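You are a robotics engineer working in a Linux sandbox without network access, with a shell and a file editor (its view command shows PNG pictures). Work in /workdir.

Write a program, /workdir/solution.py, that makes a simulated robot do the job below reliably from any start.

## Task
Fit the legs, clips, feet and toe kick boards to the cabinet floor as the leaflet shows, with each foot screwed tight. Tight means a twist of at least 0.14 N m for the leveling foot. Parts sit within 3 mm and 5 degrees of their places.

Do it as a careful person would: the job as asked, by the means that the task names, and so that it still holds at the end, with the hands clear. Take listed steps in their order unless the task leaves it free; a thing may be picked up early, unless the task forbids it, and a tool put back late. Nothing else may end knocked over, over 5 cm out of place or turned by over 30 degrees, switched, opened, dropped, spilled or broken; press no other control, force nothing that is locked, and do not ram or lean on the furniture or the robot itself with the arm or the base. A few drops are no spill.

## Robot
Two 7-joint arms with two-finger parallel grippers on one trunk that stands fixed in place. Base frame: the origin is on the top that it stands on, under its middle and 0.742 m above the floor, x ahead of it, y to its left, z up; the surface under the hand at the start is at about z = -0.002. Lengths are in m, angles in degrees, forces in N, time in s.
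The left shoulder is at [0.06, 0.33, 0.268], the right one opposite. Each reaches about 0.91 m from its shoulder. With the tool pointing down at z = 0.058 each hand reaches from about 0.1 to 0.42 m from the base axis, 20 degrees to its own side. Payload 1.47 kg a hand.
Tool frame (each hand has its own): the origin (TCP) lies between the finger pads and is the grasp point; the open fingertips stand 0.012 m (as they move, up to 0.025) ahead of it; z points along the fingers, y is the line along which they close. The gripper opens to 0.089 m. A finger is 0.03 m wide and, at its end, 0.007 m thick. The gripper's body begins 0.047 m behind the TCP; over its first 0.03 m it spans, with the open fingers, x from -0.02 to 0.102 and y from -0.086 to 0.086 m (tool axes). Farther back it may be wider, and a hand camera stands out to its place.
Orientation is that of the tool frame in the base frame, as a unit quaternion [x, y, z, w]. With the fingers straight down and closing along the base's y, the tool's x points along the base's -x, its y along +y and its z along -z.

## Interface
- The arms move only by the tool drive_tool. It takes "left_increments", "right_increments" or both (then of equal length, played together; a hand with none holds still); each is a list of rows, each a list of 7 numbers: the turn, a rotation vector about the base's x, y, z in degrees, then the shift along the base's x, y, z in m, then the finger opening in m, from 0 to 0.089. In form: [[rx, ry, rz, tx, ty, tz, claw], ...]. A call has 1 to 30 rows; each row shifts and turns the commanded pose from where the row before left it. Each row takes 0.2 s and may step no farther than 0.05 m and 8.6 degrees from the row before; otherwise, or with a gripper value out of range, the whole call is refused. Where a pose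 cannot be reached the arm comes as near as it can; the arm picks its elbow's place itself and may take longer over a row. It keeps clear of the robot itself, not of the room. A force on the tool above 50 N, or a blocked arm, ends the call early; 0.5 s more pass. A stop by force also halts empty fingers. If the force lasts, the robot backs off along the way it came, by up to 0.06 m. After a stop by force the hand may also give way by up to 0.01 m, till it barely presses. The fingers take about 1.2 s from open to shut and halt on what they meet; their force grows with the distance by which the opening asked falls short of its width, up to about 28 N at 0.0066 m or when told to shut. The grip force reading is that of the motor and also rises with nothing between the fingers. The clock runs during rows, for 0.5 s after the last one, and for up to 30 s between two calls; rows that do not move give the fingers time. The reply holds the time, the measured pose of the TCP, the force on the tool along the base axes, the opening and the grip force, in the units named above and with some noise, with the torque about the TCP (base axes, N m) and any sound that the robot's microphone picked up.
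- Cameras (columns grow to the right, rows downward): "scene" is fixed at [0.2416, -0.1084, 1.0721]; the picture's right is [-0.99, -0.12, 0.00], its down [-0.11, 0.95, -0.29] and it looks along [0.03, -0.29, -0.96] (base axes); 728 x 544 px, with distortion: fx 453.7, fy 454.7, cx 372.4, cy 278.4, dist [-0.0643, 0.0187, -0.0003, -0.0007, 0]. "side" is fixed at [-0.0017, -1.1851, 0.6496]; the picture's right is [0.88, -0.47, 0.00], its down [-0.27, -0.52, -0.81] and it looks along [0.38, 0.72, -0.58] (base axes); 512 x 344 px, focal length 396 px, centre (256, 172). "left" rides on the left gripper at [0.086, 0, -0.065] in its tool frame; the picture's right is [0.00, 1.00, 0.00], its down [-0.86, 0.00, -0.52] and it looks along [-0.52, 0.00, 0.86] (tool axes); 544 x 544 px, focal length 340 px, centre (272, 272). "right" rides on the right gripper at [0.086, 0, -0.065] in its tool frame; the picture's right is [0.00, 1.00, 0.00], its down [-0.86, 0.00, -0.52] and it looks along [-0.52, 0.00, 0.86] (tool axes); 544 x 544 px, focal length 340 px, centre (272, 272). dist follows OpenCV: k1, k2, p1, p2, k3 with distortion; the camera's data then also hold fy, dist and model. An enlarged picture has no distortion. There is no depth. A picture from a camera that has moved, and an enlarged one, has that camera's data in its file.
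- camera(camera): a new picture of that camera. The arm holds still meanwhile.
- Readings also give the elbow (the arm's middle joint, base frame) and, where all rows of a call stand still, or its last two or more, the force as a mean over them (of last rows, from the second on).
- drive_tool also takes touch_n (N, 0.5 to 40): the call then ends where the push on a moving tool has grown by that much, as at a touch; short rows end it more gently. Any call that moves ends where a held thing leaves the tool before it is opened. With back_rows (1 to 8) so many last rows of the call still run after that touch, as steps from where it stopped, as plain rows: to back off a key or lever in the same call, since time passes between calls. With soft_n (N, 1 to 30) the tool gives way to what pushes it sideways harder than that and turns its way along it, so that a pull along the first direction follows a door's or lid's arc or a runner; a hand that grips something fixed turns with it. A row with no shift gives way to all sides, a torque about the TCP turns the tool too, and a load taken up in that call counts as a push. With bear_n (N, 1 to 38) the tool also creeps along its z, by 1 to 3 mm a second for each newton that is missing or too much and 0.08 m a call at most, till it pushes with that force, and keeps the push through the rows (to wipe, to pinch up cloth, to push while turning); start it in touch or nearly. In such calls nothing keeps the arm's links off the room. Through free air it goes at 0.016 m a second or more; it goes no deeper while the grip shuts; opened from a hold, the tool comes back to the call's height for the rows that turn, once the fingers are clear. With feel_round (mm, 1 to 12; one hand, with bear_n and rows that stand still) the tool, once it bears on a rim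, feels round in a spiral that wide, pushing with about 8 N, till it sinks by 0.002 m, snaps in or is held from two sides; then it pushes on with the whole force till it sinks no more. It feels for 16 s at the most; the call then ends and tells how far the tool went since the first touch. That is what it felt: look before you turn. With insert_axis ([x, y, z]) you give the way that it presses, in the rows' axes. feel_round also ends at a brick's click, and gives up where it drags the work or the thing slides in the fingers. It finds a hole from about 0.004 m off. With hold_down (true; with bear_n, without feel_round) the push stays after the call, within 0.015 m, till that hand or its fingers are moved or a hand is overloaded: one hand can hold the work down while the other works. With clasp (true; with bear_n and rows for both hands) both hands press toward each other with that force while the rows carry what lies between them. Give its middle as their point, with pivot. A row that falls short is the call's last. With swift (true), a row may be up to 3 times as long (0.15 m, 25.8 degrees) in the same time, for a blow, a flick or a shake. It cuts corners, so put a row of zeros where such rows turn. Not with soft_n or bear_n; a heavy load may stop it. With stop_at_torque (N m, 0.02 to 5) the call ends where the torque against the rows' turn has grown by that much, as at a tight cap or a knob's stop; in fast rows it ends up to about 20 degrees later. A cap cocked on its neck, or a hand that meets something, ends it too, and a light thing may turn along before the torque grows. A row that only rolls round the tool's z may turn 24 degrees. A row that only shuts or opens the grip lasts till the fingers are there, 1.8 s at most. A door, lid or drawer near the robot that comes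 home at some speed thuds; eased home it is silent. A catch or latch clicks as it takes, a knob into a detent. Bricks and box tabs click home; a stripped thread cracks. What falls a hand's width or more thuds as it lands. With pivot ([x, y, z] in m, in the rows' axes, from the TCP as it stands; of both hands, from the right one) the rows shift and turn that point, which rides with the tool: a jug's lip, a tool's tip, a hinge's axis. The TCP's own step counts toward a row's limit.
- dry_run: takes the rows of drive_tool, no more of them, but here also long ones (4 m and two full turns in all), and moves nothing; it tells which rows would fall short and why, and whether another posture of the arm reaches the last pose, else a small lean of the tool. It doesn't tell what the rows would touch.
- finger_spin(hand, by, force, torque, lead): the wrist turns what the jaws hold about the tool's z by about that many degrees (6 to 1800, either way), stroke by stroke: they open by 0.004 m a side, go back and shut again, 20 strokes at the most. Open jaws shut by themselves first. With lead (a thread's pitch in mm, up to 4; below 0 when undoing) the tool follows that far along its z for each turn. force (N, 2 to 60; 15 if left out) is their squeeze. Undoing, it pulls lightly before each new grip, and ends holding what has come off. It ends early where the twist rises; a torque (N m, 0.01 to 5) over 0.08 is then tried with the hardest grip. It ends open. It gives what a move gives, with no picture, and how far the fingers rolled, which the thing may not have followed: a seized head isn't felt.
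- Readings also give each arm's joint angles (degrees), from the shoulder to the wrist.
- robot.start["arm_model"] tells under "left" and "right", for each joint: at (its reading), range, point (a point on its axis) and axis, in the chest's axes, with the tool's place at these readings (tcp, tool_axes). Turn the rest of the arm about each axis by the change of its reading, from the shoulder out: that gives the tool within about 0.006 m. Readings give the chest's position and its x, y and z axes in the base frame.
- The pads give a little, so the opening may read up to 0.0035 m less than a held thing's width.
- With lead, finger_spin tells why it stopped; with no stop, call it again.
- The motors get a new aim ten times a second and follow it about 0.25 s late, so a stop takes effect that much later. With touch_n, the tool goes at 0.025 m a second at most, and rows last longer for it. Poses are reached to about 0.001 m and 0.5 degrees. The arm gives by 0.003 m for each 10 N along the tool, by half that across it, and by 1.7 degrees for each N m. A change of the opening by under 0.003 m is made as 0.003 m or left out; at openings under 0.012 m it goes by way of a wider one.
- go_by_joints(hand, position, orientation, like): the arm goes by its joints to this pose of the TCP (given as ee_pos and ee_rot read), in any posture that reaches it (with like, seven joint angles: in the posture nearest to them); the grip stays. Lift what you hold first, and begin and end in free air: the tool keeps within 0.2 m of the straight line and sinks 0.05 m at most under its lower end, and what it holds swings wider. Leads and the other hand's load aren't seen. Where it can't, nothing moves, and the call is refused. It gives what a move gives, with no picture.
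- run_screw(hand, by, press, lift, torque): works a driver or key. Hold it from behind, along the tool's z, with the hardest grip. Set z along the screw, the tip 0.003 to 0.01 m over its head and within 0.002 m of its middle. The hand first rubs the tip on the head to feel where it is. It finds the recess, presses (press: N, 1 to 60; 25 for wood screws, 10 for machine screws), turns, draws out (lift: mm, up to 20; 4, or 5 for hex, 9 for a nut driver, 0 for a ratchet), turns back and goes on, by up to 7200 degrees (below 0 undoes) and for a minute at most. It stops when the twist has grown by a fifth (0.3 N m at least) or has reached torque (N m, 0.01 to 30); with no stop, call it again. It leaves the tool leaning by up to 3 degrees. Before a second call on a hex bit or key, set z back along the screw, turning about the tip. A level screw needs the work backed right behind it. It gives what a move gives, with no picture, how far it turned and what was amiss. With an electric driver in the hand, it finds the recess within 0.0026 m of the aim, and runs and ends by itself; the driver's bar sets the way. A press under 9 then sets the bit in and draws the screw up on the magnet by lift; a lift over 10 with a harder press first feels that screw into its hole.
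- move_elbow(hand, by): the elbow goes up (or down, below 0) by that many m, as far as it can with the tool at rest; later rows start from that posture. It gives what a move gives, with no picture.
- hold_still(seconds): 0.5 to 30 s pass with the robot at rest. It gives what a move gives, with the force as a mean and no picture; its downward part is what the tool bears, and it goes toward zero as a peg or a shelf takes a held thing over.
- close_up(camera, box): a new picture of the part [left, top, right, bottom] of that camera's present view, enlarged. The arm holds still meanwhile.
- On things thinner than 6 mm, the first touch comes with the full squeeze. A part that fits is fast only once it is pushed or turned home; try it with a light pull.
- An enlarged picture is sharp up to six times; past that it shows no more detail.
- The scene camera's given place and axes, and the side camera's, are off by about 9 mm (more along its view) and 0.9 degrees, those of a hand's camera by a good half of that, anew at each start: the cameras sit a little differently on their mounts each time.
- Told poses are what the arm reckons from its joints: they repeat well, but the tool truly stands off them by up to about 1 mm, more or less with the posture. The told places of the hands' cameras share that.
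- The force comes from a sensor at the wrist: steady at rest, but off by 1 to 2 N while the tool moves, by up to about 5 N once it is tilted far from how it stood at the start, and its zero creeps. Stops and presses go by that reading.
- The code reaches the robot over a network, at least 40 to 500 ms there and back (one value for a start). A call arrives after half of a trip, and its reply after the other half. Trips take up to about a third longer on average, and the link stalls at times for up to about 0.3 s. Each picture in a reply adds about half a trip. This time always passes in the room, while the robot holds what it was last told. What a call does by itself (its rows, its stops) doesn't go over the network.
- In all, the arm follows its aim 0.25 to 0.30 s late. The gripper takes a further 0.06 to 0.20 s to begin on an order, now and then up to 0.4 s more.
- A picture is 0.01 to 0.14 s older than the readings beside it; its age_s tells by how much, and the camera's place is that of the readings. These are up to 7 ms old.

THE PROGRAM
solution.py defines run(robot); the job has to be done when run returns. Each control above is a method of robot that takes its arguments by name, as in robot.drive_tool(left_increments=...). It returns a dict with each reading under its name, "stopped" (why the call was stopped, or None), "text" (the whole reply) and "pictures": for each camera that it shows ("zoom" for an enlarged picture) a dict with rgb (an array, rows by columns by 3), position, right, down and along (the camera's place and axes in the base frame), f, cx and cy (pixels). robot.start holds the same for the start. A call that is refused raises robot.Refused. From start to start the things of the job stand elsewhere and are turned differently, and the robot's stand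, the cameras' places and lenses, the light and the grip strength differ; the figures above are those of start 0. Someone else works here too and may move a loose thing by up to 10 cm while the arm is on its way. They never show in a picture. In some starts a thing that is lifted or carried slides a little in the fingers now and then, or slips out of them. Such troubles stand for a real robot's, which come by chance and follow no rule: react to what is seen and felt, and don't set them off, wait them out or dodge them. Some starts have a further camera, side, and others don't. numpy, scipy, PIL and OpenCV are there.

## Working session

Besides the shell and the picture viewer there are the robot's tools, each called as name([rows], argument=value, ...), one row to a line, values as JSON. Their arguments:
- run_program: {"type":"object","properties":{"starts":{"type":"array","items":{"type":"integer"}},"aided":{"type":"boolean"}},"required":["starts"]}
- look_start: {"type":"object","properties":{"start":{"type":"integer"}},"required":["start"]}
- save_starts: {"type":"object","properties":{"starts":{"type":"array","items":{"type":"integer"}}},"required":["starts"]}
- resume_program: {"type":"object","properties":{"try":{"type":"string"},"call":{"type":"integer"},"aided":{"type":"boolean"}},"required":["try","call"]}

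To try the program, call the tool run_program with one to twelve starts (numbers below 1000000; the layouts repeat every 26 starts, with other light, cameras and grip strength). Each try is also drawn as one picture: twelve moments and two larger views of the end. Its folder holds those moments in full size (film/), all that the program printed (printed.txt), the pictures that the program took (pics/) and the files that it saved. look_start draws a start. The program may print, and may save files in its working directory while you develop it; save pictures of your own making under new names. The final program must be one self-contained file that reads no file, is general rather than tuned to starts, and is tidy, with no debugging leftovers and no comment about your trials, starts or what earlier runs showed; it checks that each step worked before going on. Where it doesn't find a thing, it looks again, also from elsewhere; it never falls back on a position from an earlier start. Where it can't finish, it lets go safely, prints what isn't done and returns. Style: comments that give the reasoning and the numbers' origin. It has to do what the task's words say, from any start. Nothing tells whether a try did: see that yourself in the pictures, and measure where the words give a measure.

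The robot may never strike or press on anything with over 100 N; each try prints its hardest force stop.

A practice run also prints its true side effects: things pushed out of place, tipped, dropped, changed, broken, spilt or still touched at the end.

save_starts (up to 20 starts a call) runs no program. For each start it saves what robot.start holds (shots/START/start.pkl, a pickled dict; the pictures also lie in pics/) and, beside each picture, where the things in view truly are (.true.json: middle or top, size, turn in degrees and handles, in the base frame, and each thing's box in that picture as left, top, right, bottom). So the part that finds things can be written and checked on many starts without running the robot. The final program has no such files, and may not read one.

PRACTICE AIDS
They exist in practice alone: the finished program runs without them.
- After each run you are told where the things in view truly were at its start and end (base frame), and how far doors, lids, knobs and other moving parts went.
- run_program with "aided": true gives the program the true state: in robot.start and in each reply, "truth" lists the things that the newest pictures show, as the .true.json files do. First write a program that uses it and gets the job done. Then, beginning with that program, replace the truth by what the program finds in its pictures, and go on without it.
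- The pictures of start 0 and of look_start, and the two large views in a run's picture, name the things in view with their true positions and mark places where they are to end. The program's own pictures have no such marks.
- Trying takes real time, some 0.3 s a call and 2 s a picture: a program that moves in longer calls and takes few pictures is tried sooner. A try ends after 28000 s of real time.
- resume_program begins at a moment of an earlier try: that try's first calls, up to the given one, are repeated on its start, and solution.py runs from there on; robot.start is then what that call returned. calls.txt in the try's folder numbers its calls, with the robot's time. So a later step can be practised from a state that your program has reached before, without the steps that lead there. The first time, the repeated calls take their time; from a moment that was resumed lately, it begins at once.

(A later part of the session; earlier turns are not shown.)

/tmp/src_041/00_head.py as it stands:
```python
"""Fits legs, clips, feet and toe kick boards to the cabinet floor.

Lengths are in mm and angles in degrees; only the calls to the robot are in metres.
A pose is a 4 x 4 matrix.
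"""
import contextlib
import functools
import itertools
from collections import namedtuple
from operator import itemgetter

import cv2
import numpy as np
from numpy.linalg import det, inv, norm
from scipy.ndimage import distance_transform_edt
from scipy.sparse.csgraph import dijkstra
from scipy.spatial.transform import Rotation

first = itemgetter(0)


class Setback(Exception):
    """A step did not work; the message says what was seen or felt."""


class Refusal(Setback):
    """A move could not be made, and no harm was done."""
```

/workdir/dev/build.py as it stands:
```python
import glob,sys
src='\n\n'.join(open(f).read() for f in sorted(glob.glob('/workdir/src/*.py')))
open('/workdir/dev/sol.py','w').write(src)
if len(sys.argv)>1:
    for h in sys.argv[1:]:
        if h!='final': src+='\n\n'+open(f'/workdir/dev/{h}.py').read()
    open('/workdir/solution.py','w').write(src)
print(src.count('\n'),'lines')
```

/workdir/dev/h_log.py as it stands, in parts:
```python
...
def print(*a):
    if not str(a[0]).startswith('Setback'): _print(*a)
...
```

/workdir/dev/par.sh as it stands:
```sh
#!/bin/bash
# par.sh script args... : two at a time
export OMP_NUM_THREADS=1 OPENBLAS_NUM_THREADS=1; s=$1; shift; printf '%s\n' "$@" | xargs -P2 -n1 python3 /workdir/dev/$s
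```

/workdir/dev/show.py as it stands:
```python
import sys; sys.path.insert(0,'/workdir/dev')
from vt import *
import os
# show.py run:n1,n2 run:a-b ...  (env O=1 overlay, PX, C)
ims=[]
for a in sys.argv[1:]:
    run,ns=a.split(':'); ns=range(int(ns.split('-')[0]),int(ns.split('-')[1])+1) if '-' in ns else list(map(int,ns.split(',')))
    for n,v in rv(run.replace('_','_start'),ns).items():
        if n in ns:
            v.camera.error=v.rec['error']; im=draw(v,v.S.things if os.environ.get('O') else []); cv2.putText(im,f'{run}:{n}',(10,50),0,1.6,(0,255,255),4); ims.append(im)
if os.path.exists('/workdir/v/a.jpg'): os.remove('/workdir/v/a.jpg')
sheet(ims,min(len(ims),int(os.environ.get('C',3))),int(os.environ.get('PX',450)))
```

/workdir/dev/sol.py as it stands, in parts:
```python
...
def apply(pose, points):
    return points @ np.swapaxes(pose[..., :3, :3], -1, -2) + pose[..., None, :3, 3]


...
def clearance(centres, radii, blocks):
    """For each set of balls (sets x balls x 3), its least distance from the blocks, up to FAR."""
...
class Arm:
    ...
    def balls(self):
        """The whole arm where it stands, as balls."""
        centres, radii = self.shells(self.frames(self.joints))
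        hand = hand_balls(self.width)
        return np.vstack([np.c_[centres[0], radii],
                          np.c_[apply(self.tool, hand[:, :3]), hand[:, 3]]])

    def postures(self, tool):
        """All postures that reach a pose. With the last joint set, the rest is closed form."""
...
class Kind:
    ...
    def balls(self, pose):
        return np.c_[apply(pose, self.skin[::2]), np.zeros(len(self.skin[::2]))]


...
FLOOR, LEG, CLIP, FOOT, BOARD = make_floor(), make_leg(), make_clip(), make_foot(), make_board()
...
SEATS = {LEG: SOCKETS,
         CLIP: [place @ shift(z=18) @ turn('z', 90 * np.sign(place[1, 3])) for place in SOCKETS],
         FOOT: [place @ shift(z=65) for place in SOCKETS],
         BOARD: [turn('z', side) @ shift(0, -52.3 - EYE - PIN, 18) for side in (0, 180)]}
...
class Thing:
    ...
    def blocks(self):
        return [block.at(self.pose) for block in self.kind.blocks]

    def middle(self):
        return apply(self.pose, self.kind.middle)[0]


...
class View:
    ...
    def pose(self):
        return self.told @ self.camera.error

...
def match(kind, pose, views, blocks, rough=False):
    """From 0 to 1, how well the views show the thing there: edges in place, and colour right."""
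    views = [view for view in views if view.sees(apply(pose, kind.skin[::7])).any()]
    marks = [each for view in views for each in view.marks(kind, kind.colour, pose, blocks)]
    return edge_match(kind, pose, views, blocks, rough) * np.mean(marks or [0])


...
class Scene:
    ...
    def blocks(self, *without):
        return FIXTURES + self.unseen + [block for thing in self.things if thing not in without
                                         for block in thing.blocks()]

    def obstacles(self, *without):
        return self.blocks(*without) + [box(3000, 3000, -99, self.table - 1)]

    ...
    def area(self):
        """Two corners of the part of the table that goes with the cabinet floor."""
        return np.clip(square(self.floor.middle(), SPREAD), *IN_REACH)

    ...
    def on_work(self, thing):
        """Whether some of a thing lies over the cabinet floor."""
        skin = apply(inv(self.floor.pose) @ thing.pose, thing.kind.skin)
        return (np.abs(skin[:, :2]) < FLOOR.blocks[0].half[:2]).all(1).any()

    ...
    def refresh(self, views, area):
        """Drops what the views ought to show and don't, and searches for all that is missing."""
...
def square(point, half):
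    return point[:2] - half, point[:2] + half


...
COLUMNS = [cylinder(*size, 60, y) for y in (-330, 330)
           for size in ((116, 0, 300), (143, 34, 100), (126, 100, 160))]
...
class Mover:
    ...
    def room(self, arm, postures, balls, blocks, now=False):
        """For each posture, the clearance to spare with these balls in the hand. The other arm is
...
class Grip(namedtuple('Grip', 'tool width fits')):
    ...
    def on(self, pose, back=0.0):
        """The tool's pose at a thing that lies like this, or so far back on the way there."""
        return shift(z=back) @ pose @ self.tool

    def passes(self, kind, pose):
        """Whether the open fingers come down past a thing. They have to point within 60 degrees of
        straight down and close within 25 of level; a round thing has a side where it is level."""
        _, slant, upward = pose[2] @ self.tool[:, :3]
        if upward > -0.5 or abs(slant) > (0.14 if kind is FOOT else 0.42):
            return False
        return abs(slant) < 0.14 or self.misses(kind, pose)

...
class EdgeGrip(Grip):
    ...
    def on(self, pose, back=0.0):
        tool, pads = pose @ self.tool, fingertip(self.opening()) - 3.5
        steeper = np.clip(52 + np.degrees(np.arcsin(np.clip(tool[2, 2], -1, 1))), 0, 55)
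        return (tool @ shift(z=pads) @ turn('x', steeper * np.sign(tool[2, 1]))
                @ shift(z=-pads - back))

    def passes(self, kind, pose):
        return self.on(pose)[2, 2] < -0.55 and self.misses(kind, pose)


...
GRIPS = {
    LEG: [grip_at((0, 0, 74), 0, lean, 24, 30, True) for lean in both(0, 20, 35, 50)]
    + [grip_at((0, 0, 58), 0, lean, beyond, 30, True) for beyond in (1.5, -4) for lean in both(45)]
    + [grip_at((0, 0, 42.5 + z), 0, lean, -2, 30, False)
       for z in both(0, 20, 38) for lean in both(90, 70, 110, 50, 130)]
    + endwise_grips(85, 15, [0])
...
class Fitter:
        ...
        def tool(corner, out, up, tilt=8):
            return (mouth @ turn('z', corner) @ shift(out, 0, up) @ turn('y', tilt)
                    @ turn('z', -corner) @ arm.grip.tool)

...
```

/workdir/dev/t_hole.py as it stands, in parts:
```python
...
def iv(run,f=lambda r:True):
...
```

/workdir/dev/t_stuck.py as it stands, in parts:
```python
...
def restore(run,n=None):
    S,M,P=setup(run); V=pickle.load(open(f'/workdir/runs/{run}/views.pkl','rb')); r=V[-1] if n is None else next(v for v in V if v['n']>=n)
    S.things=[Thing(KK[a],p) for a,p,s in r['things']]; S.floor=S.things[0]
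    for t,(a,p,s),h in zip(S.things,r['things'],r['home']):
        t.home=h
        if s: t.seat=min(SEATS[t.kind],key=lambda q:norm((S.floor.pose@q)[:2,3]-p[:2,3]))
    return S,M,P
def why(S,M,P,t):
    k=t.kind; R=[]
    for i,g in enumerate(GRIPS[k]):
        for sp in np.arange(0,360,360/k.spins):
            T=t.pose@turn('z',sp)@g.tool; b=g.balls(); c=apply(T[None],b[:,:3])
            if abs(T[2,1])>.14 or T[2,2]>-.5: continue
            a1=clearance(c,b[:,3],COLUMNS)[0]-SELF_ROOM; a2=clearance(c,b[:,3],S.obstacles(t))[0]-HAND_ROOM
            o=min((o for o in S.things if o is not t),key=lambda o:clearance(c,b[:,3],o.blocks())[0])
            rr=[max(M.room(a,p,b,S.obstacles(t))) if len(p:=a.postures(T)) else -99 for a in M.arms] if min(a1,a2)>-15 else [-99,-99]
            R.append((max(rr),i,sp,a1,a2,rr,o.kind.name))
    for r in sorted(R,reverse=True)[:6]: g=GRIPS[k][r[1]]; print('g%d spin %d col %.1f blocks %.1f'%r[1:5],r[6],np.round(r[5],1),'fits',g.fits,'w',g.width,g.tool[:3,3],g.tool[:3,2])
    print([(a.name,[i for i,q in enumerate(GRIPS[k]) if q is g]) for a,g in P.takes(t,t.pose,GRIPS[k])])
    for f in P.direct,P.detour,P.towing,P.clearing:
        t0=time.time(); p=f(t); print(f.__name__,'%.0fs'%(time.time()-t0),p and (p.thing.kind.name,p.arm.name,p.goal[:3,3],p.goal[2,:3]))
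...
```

View /workdir/v/a.jpg

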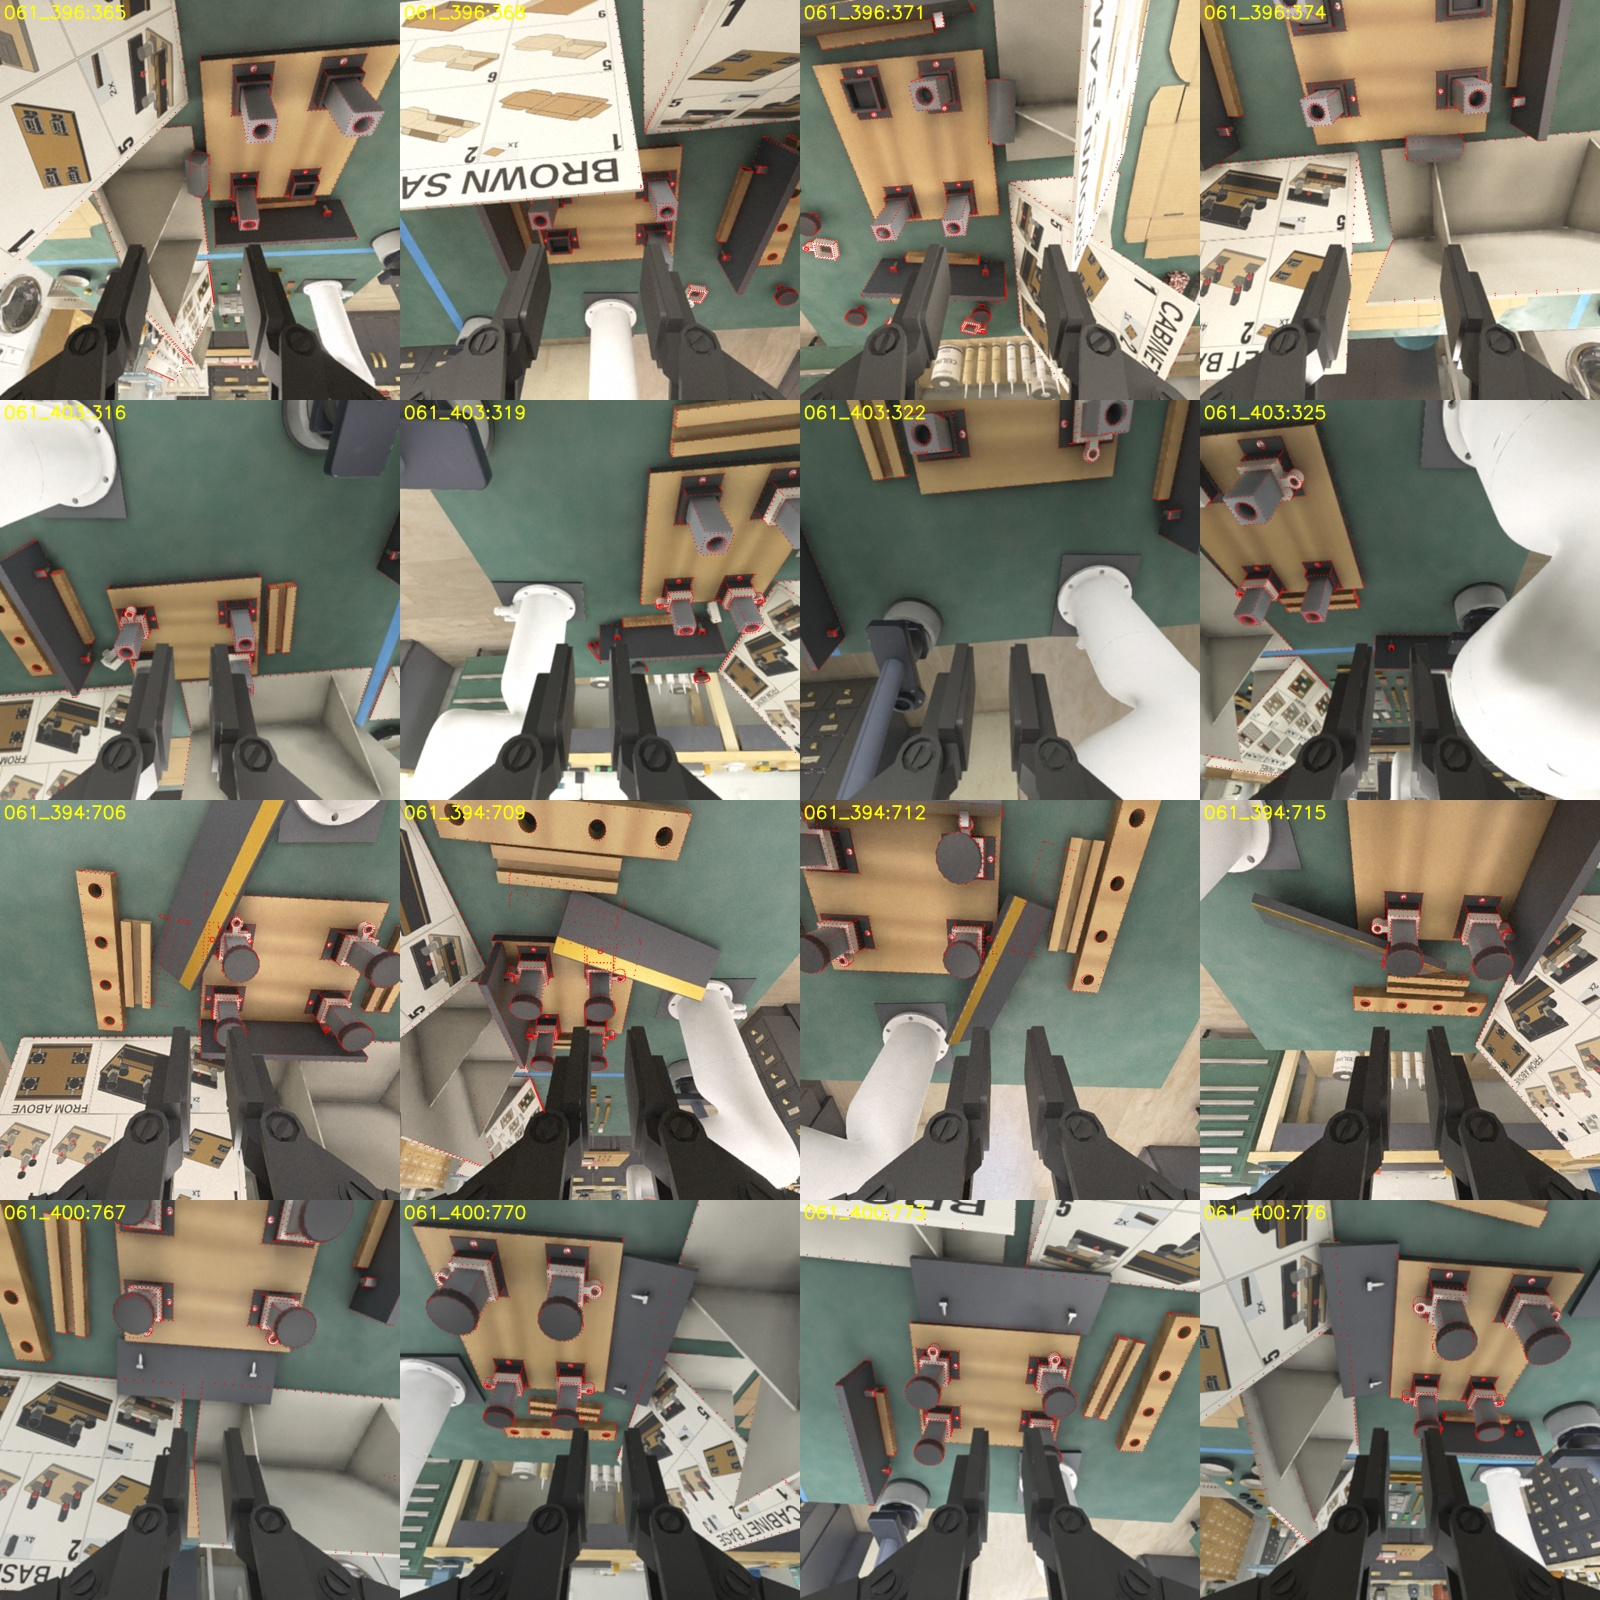

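```bash
cd /workdir; python3 dev/build.py; cat dev/t_plan.py | head -20; (python3 dev/t_stuck.py 061_start400 442 -235 778 > /tmp/a1.txt 2>&1 &  python3 dev/t_stuck.py 061_start394 201 -482 812 > /tmp/a2.txt 2>&1; wait); cat /tmp/a1.txt /tmp/a2.txt; awk '$1>=325 && $1<=329 || $1>=391 && $1<=396' runs/061_start403/log.txt | cut -c1-150 | grep -v "True"; O=1 PX=500 C=3 python3 dev/show.py 061_403:329,396,464
```

```text
2376 lines
import sys; sys.path.insert(0,'/workdir/dev')
from vt import *
import os
class Rb: start=pickle.load(open('/workdir/shots/0/start.pkl','rb'))
def setup(n):
    views,S=ldany(n); M=Mover(Rb,S); w=Watcher(S,M); S.mat=w.map_mat(views); P=Planner(S,M)
    for a in M.arms: a.joints=a.parked
    return S,M,P
def main(n):
    S,M,P=setup(n); t0=time.time(); L=['']; UP=[]
    def go(a,q):
        o=M.other(a)
        if q is not a.parked and o.joints is not o.parked: go(o,o.parked)
        for i in range(6):
            r=M.route(a,q,not i)
            if r: break
        if not r or i: print(a.joints.round(),q.round(),M.room(a,[a.joints,q],a.load(),S.blocks(a.held)),a.held)
        if r and a.held:
            Q=[a.joints]+r; W=a.frames(np.vstack([np.linspace(x,y,12) for x,y in zip(Q,Q[1:])]))[:,6,:3,3]; UP.append(int(W[:,2].max()-W[[0,-1],2].max()))
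        L[0]+='NOWAY' if not r else '~'*i+('+%d'%(len(r)-1) if len(r)>2 else ''); a.joints=q
g76 spin 0 col 48.0 blocks -4.7 foot [ -4.7 -99. ] fits False w 10 [-90.    36.56  35.77] [-0.   -0.91 -0.42]
g77 spin 0 col 48.0 blocks -9.8 leaflet [ -9.8 -99. ] fits False w 10 [-90.    36.56  35.77] [ 0.   -0.91 -0.42]
g73 spin 0 col 48.0 blocks -12.9 foot [-12.9 -12.9] fits False w 10 [-90.    32.51  39.  ] [ 0. -1. -0.]
g83 spin 0 col 48.0 blocks -25.4 leg [-99 -99] fits False w 10 [90.   36.56 42.23] [ 0.   -0.91  0.42]
g82 spin 0 col 48.0 blocks -22.3 leg [-99 -99] fits False w 10 [90.   36.56 42.23] [-0.   -0.91  0.42]
g81 spin 0 col 48.0 blocks -24.9 leg [-99 -99] fits False w 10 [-90.    36.56  42.23] [ 0.   -0.91  0.42]
[]
direct 0s None
detour 0s None
towing 10s ('board', 'right', array([ 401.87, -277.25,   -3.65]), array([0.  , 0.95, 0.32]))
clearing 0s None
Traceback (most recent call last):
  File "/workdir/dev/t_stuck.py", line 25, in <module>
    S,M,P=restore(sys.argv[1],int(sys.argv[4]) if len(sys.argv)>4 else None); x,y=map(int,sys.argv[2:4])
          ~~~~~~~^^^^^^^^^^^^^^^^^^^^^^^^^^^^^^^^^^^^^^^^^^^^^^^^^^^^^^^^^^^
  File "/workdir/dev/t_stuck.py", line 4, in restore
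    S,M,P=setup(run); V=pickle.load(open(f'/workdir/runs/{run}/views.pkl','rb')); r=V[-1] if n is None else next(v for v in V if v['n']>=n)
                                                                                                            ~~~~^^^^^^^^^^^^^^^^^^^^^^^^^^^
StopIteration
 325  692.1   confirm clip False m0.00 step 0.0 0.0 0.0 0.0 0.0 0.0 true-est 124.9 9.7 -0.5 tilt 0
 325  692.1   confirm clip False m0.00 step 0.0 0.0 0.0 0.0 0.0 0.0 true-est 124.9 9.7 -0.5 tilt 0
 325  692.1   refresh 4 views; gone new clip[392.9 -311.3 23.6|-64.7 t85.5]
 325  692.1 == move_aside right clip[392.9 -311.3 23.6|-64.7 t85.5] g122 [119.7 -117.2 16.6|0.0 t90.0]
 326  708.2    r d1(0.0 0.0 0.0 0.0)  [170.1 -301.2 295.3|-89.9 t20.0] F -0.4 -0.1 2.1 T-0.02 w29.9 
 327  710.3    r go  [398.1 -311.7 193.1|-64.6 t7.1] F -0.3 -0.4 1.3 T-0.01 w29.9 
 329  711.6   confirm clip False m0.07 step 0.0 0.0 0.0 0.0 0.0 0.0 true-est 3.3 -8.4 -6.2 tilt 90
 329  711.6 !! SETBACK a clip is not where it was
 391  819.4   confirm clip False m0.00 step 0.0 0.0 0.0 0.0 0.0 0.0 true-est 124.3 10.0 -0.5 tilt 0
 391  819.4   confirm clip False m0.00 step 0.0 0.0 0.0 0.0 0.0 0.0 true-est 124.3 10.0 -0.5 tilt 0
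 391  819.4   refresh 19 views; gone new clip[415.0 -324.3 16.6|114.3 t90.0]
 391  819.4 == move_aside right clip[415.0 -324.3 16.6|114.3 t90.0] g122 [119.7 -117.2 16.6|0.0 t90.0]
 392  852.1    r go  [409.1 -327.8 186.0|114.1 t0.0] F -0.5 0.2 1.4 T-0.02 w29.9 
 395  859.5    r d23(0.1 1.2 -2.3 -114.5) to5 [410.7 -330.0 71.3|114.5 t0.1] F 0.1 0.3 1.5 T-0.01 w29.9 
 396  859.5   confirm clip False m0.28 step 0.0 0.0 0.0 0.0 0.0 0.0 true-est 1.0 -5.8 0.4 tilt 90
 396  859.5 !! SETBACK a clip is not where it was
```

View /workdir/v/a.jpg

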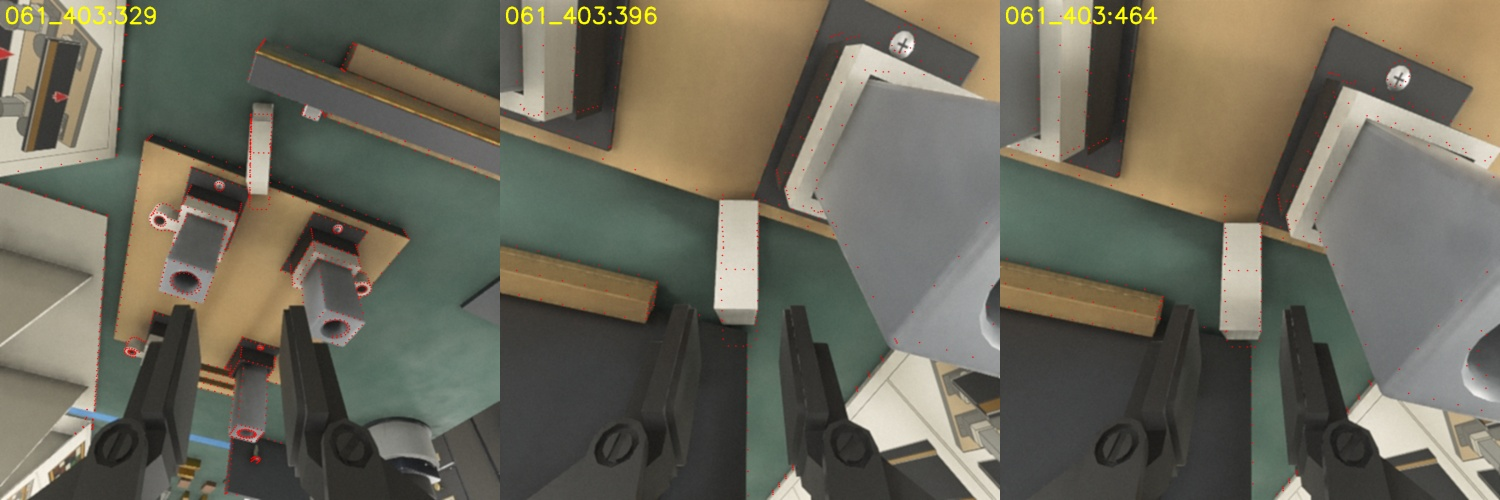

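```bash
cd /workdir; cat > dev/t_tmp.py <<'E'
import sys; sys.path.insert(0,'/workdir/dev')
from t_stuck import *
from t_hole import iv
run,a,b=sys.argv[1].split(':'); a,b=int(a),int(b); run=run.replace('_','_start')
S,M,P=restore(run,a); V=list(iv(run,lambda r:a<=r['n']<=b)); old=list(S.things)
c=np.mean([v.pose()[:3,3]+v.pose()[:3,:3]@[0,-100,400] for v in V],0)
S.refresh(V,square(c,260) if len(V)<9 else S.area())
for t in S.things:
    if t not in old and t.kind in SEATS:
        print(run,t.kind.name,t.middle(),t.pose[2,:3],match(t.kind,t.pose,V,S.blocks(t)),S.on_work(t)); why(S,M,P,t)
        if t.kind is BOARD:
            for i,g in enumerate(GRIPS[BOARD]):
                if g.passes(BOARD,t.pose):
                    T=g.on(t.pose); bb=g.balls(); cc=apply(T[None],bb[:,:3]); o=min((o for o in S.things if o is not t),key=lambda o:clearance(cc,bb[:,3],o.blocks())[0])
                    print(i,'x%.0f'%g.tool[0,3],'blocks %.1f'%clearance(cc,bb[:,3],S.obstacles(t))[0],o.kind.name,'col %.1f'%clearance(cc,bb[:,3],COLUMNS)[0],[round(max(M.room(a,p,bb,S.obstacles(t)))) if len(p:=a.postures(T)) else -99 for a in M.arms])
E
bash dev/par.sh t_tmp.py 061_394:703:716 061_396:122:184
```

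```text
061_start394 board [ 199.66 -481.4    25.89] [-0.01 -0.78  0.63] 0.38031659302892407 True
[]
direct 0s None
detour 0s None
towing 4s None
clearing 0s None
88 x0 blocks -17.7 foot col 60.0 [-20, -39]
89 x40 blocks -22.8 leg col 60.0 [-25, -40]
90 x-40 blocks -13.1 foot col 30.5 [-16, -51]
91 x70 blocks -15.6 foot col 60.0 [-18, -99]
92 x-70 blocks -10.5 foot col 0.6 [-99, -73]
93 x110 blocks -19.5 foot col 60.0 [-22, -99]
94 x-110 blocks 15.9 foot col -39.1 [-99, -92]
95 x-0 blocks -9.1 clip col 9.2 [-12, -39]
96 x40 blocks -22.8 leg col 47.1 [-25, -40]
97 x-40 blocks 18.3 foot col -30.8 [-43, -61]
98 x70 blocks -20.0 foot col 60.0 [-23, -99]
99 x-70 blocks 33.9 cabinet floor col -55.8 [-99, -91]
100 x110 blocks -19.5 foot col 60.0 [-22, -99]
101 x-110 blocks 3.3 cabinet floor col -68.1 [-99, -103]
061_start396 leg [ 500.98 -249.93   21.14] [-0.89  0.46 -0.04] 0.42623035750514787 True
g69 spin 180 col 48.0 blocks -5.6 leaflet [-5.6 -5.6] fits False w 85 [  8.76 -10.44  42.5 ] [-0.64  0.77  0.  ]
g63 spin 180 col 48.0 blocks -10.4 leaflet [-10.4 -10.4] fits False w 85 [  4.66 -12.8   42.5 ] [-0.34  0.94 -0.  ]
g67 spin 180 col 48.0 blocks -14.4 cabinet floor [-14.4 -14.4] fits False w 85 [  4.66 -12.8   42.5 ] [-0.34  0.94  0.  ]
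g65 spin 180 col 48.0 blocks -14.9 leaflet [-14.9 -14.9] fits False w 85 [  8.76 -10.44  42.5 ] [-0.64  0.77 -0.  ]
g70 spin 270 col 48.0 blocks -9.9 leaflet [-15.7 -15.7] fits False w 85 [ -8.76 -10.44  42.5 ] [ 0.64  0.77 -0.  ]
g68 spin 270 col 48.0 blocks -33.6 leaflet [-99 -99] fits False w 85 [ -4.66 -12.8   42.5 ] [0.34 0.94 0.  ]
[]
direct 0s None
detour 0s None
towing 0s None
clearing 0s None
```

```bash
cd /workdir; cat dev/t_mc.py; cat src/00_head.py; cat src/10_geometry.py | sed -n 1,116p
```

```text
import sys; sys.path.insert(0,'/workdir/dev')
from t_plan import *
import os
def cases(n,kinds,N):
    S,M,P=setup(n); rng=np.random.default_rng(sum(map(ord,n)))
    p=P.roomier_floor()
    if p: S.move(S.floor,p.goal)
    for k in LEG,CLIP,FOOT:
        T=S.loose(k); src=[t.middle() for t in T]
        for t in T[:2]: t.seat=S.free_seats(k)[rng.integers(len(S.free_seats(k)))]; t.pose=S.floor.pose@t.seat
        t=T[2]; i=0
        while i<N and k.name in kinds:
            a=src[rng.integers(4)]; b=(S.floor.pose@SOCKETS[rng.integers(4)])[:3,3]; c=a+(b-a)*max(rng.uniform(-.4,1),0)+rng.normal(0,45,3)
            R=[r for r in k.layings]; r=R[1] if k is LEG else R[0] if k is CLIP and rng.random()<.7 else R[rng.integers(1,len(R))]
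            on=S.floor.blocks()[0].distance(np.r_[c[:2],S.table+9])<0
            t.pose=shift(c[0],c[1],S.table+18*on)@turn('z',rng.uniform(0,360))@r
            if clearance(apply(t.pose,k.skin)[None],np.zeros(len(k.skin)),S.blocks(t))[0]<-.1 or c[0]<-40: continue
            i+=1; yield S,M,P,t,on
        for t in T[2:]: t.seat=S.free_seats(k)[0]; t.pose=S.floor.pose@t.seat
if __name__=='__main__':
    out={}; t0=time.time()
    for S,M,P,t,on in cases(sys.argv[1],os.environ.get('K','leg clip foot'),int(os.environ.get('N',20))):
        ok=any(P.takes(t,t.pose,GRIPS[t.kind])) if not os.environ.get('FULL') else P.direct(t) or P.detour(t) or (hasattr(P,'towing') and P.towing(t))
        o=out.setdefault(t.kind.name,[])
        if not ok: o.append('(%d,%d%s r%d t%d)'%(*t.middle()[:2],'F'*int(on),norm(t.middle()[:2]-[60,-330]),round(np.degrees(np.arccos(t.pose[2,2])))))
    print(sys.argv[1],'%.0fs'%(time.time()-t0),*['%s %d %s'%(k,len(v),''.join(v[:int(os.environ.get('V',0))])) for k,v in out.items()])
"""Fits legs, clips, feet and toe kick boards to the cabinet floor.

The hand cameras survey the table, and each thing is found by laying its known shape on the edges
in the pictures. The parts are fitted in the leaflet's order. Each is seen again before it is
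gripped, measured in the fingers, felt into its place and looked at there. After a setback the
robot looks afresh and plans from what it then sees.

Lengths are in mm and angles in degrees; only the calls to the robot are in metres.
A pose is a 4 x 4 matrix.
"""
import contextlib
import functools
import itertools
from collections import namedtuple
from operator import itemgetter

import cv2
import numpy as np
from numpy.linalg import det, inv, norm
from scipy.ndimage import distance_transform_edt
from scipy.sparse.csgraph import dijkstra
from scipy.spatial.transform import Rotation

first = itemgetter(0)


class Setback(Exception):
    """A step did not work; the message says what was seen or felt."""


class Refusal(Setback):
    """A move could not be made, and no harm was done."""
# ---------------------------------------------------------------- geometry

def shift(x=0.0, y=0.0, z=0.0):
    pose = np.eye(4)
    pose[:3, 3] = x, y, z
    return pose


def turn(axis, degrees):
    """A turn about 'x', 'y' or 'z'; an array of angles gives a stack of poses."""
    angle = np.radians(degrees)
    i, j = {'x': (1, 2), 'y': (2, 0), 'z': (0, 1)}[axis]
    pose = np.zeros(np.shape(angle) + (4, 4)) + np.eye(4)
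    pose[..., i, i] = pose[..., j, j] = np.cos(angle)
    pose[..., j, i] = np.sin(angle)
    pose[..., i, j] = -np.sin(angle)
    return pose


def down(yaw, lean=0.0):
    """The tool pointing down with its camera toward `yaw`, then leant about its closing axis."""
    return turn('z', yaw) @ turn('x', 180) @ turn('y', lean)


def apply(pose, points):
    return points @ np.swapaxes(pose[..., :3, :3], -1, -2) + pose[..., None, :3, 3]


def moved(pose, step):
    """The pose after a step: a shift, then a rotation vector about its origin, in base axes."""
    after = pose.copy()
    after[:3, 3] += step[:3]
    after[:3, :3] = Rotation.from_rotvec(step[3:], degrees=True).as_matrix() @ pose[:3, :3]
    return after


def step_to(start, end):
    """The step that `moved` needs to get from one pose to another."""
    rotation = Rotation.from_matrix(end[:3, :3] @ start[:3, :3].T)
    return np.concatenate([end[:3, 3] - start[:3, 3], rotation.as_rotvec(degrees=True)])


def apart(a, b):
    return norm(a[:3, 3] - b[:3, 3])


def heading(pose):
    return np.degrees(np.arctan2(pose[1, 0], pose[0, 0]))


def unit(vectors):
    return vectors / (norm(vectors, axis=-1, keepdims=True) + 1e-9)


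def both(*sizes):
    """Each size with either sign, and zero once."""
    return [sign * size for size in sizes for sign in ((1, -1) if size else (1,))]


class Block(namedtuple('Block', 'pose half round')):
    """A box with these half sizes or, if round, the cylinder along z that fills it."""

    def at(self, pose):
        return Block(pose @ self.pose, self.half, self.round)

    def local(self, points):
        return (points - self.pose[:3, 3]) @ self.pose[:3, :3]

    def distance(self, points):
        """Signed distance of the points from the surface."""
        local = self.local(points)
        out = np.abs(local) - self.half
        if self.round:
            out[..., 1] = norm(local[..., :2], axis=-1) - self.half[0]
            out = out[..., 1:]
        return norm(np.maximum(out, 0), axis=-1) + np.minimum(out.max(-1), 0)

    def hides(self, points, eye, swell):
        """Which points the block, grown by `swell`, hides from the eye."""
        start = self.local(points)
        ray = self.local(eye) - start + 1e-9
        half = np.maximum(self.half + swell, 0.01)
        enter = (-np.sign(ray) * half - start) / ray
        leave = (np.sign(ray) * half - start) / ray
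        if self.round:
            square = (ray[:, :2] ** 2).sum(1)
            nearest = -(start * ray)[:, :2].sum(1) / square
            inside = nearest ** 2 - ((start[:, :2] ** 2).sum(1) - half[0] ** 2) / square
            chord = np.sqrt(np.maximum(inside, 0))
            enter[:, 0], leave[:, 0] = nearest - chord, nearest + chord
        return np.maximum(enter.max(1), 0) < np.minimum(leave.min(1), 1)


def box(length, width, low, high, x=0.0, y=0.0):
    return Block(shift(x, y, (low + high) / 2), np.array([length, width, high - low]) / 2, False)


def cylinder(diameter, low, high, x=0.0, y=0.0):
    return box(diameter, diameter, low, high, x, y)._replace(round=True)


FAR = 60.0  # A clearance above this makes no difference to any choice.


def clearance(centres, radii, blocks):
    """For each set of balls (sets x balls x 3), its least distance from the blocks, up to FAR."""
    least = np.full(centres.shape[:2], FAR)
    low = centres.min(0) - radii[:, None] - FAR
    high = centres.max(0) + radii[:, None] + FAR
    for block in blocks:
        middle, span = block.pose[:3, 3], np.abs(block.pose[:3, :3]) @ block.half
        near = ((low < middle + span) & (high > middle - span)).all(1)
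        if near.any():
            gaps = block.distance(centres[:, near]) - radii[near]
            least[:, near] = np.minimum(least[:, near], gaps)
    return least.min(1)
```

```bash
cd /workdir && ls && cmp solution.py bak/final_060.py && echo same && wc -l solution.py src/*
```

```text
bak
dev
pics
runs
shots
solution.py
src
start0
v
same
  2376 solution.py
    32 src/00_head.py
   116 src/10_geometry.py
   158 src/20_arm.py
   238 src/30_parts.py
   309 src/40_vision.py
   302 src/45_scene.py
   243 src/50_motion.py
   186 src/60_looking.py
   369 src/70_grips.py
   298 src/80_fitting.py
   105 src/90_job.py
  4732 total
```

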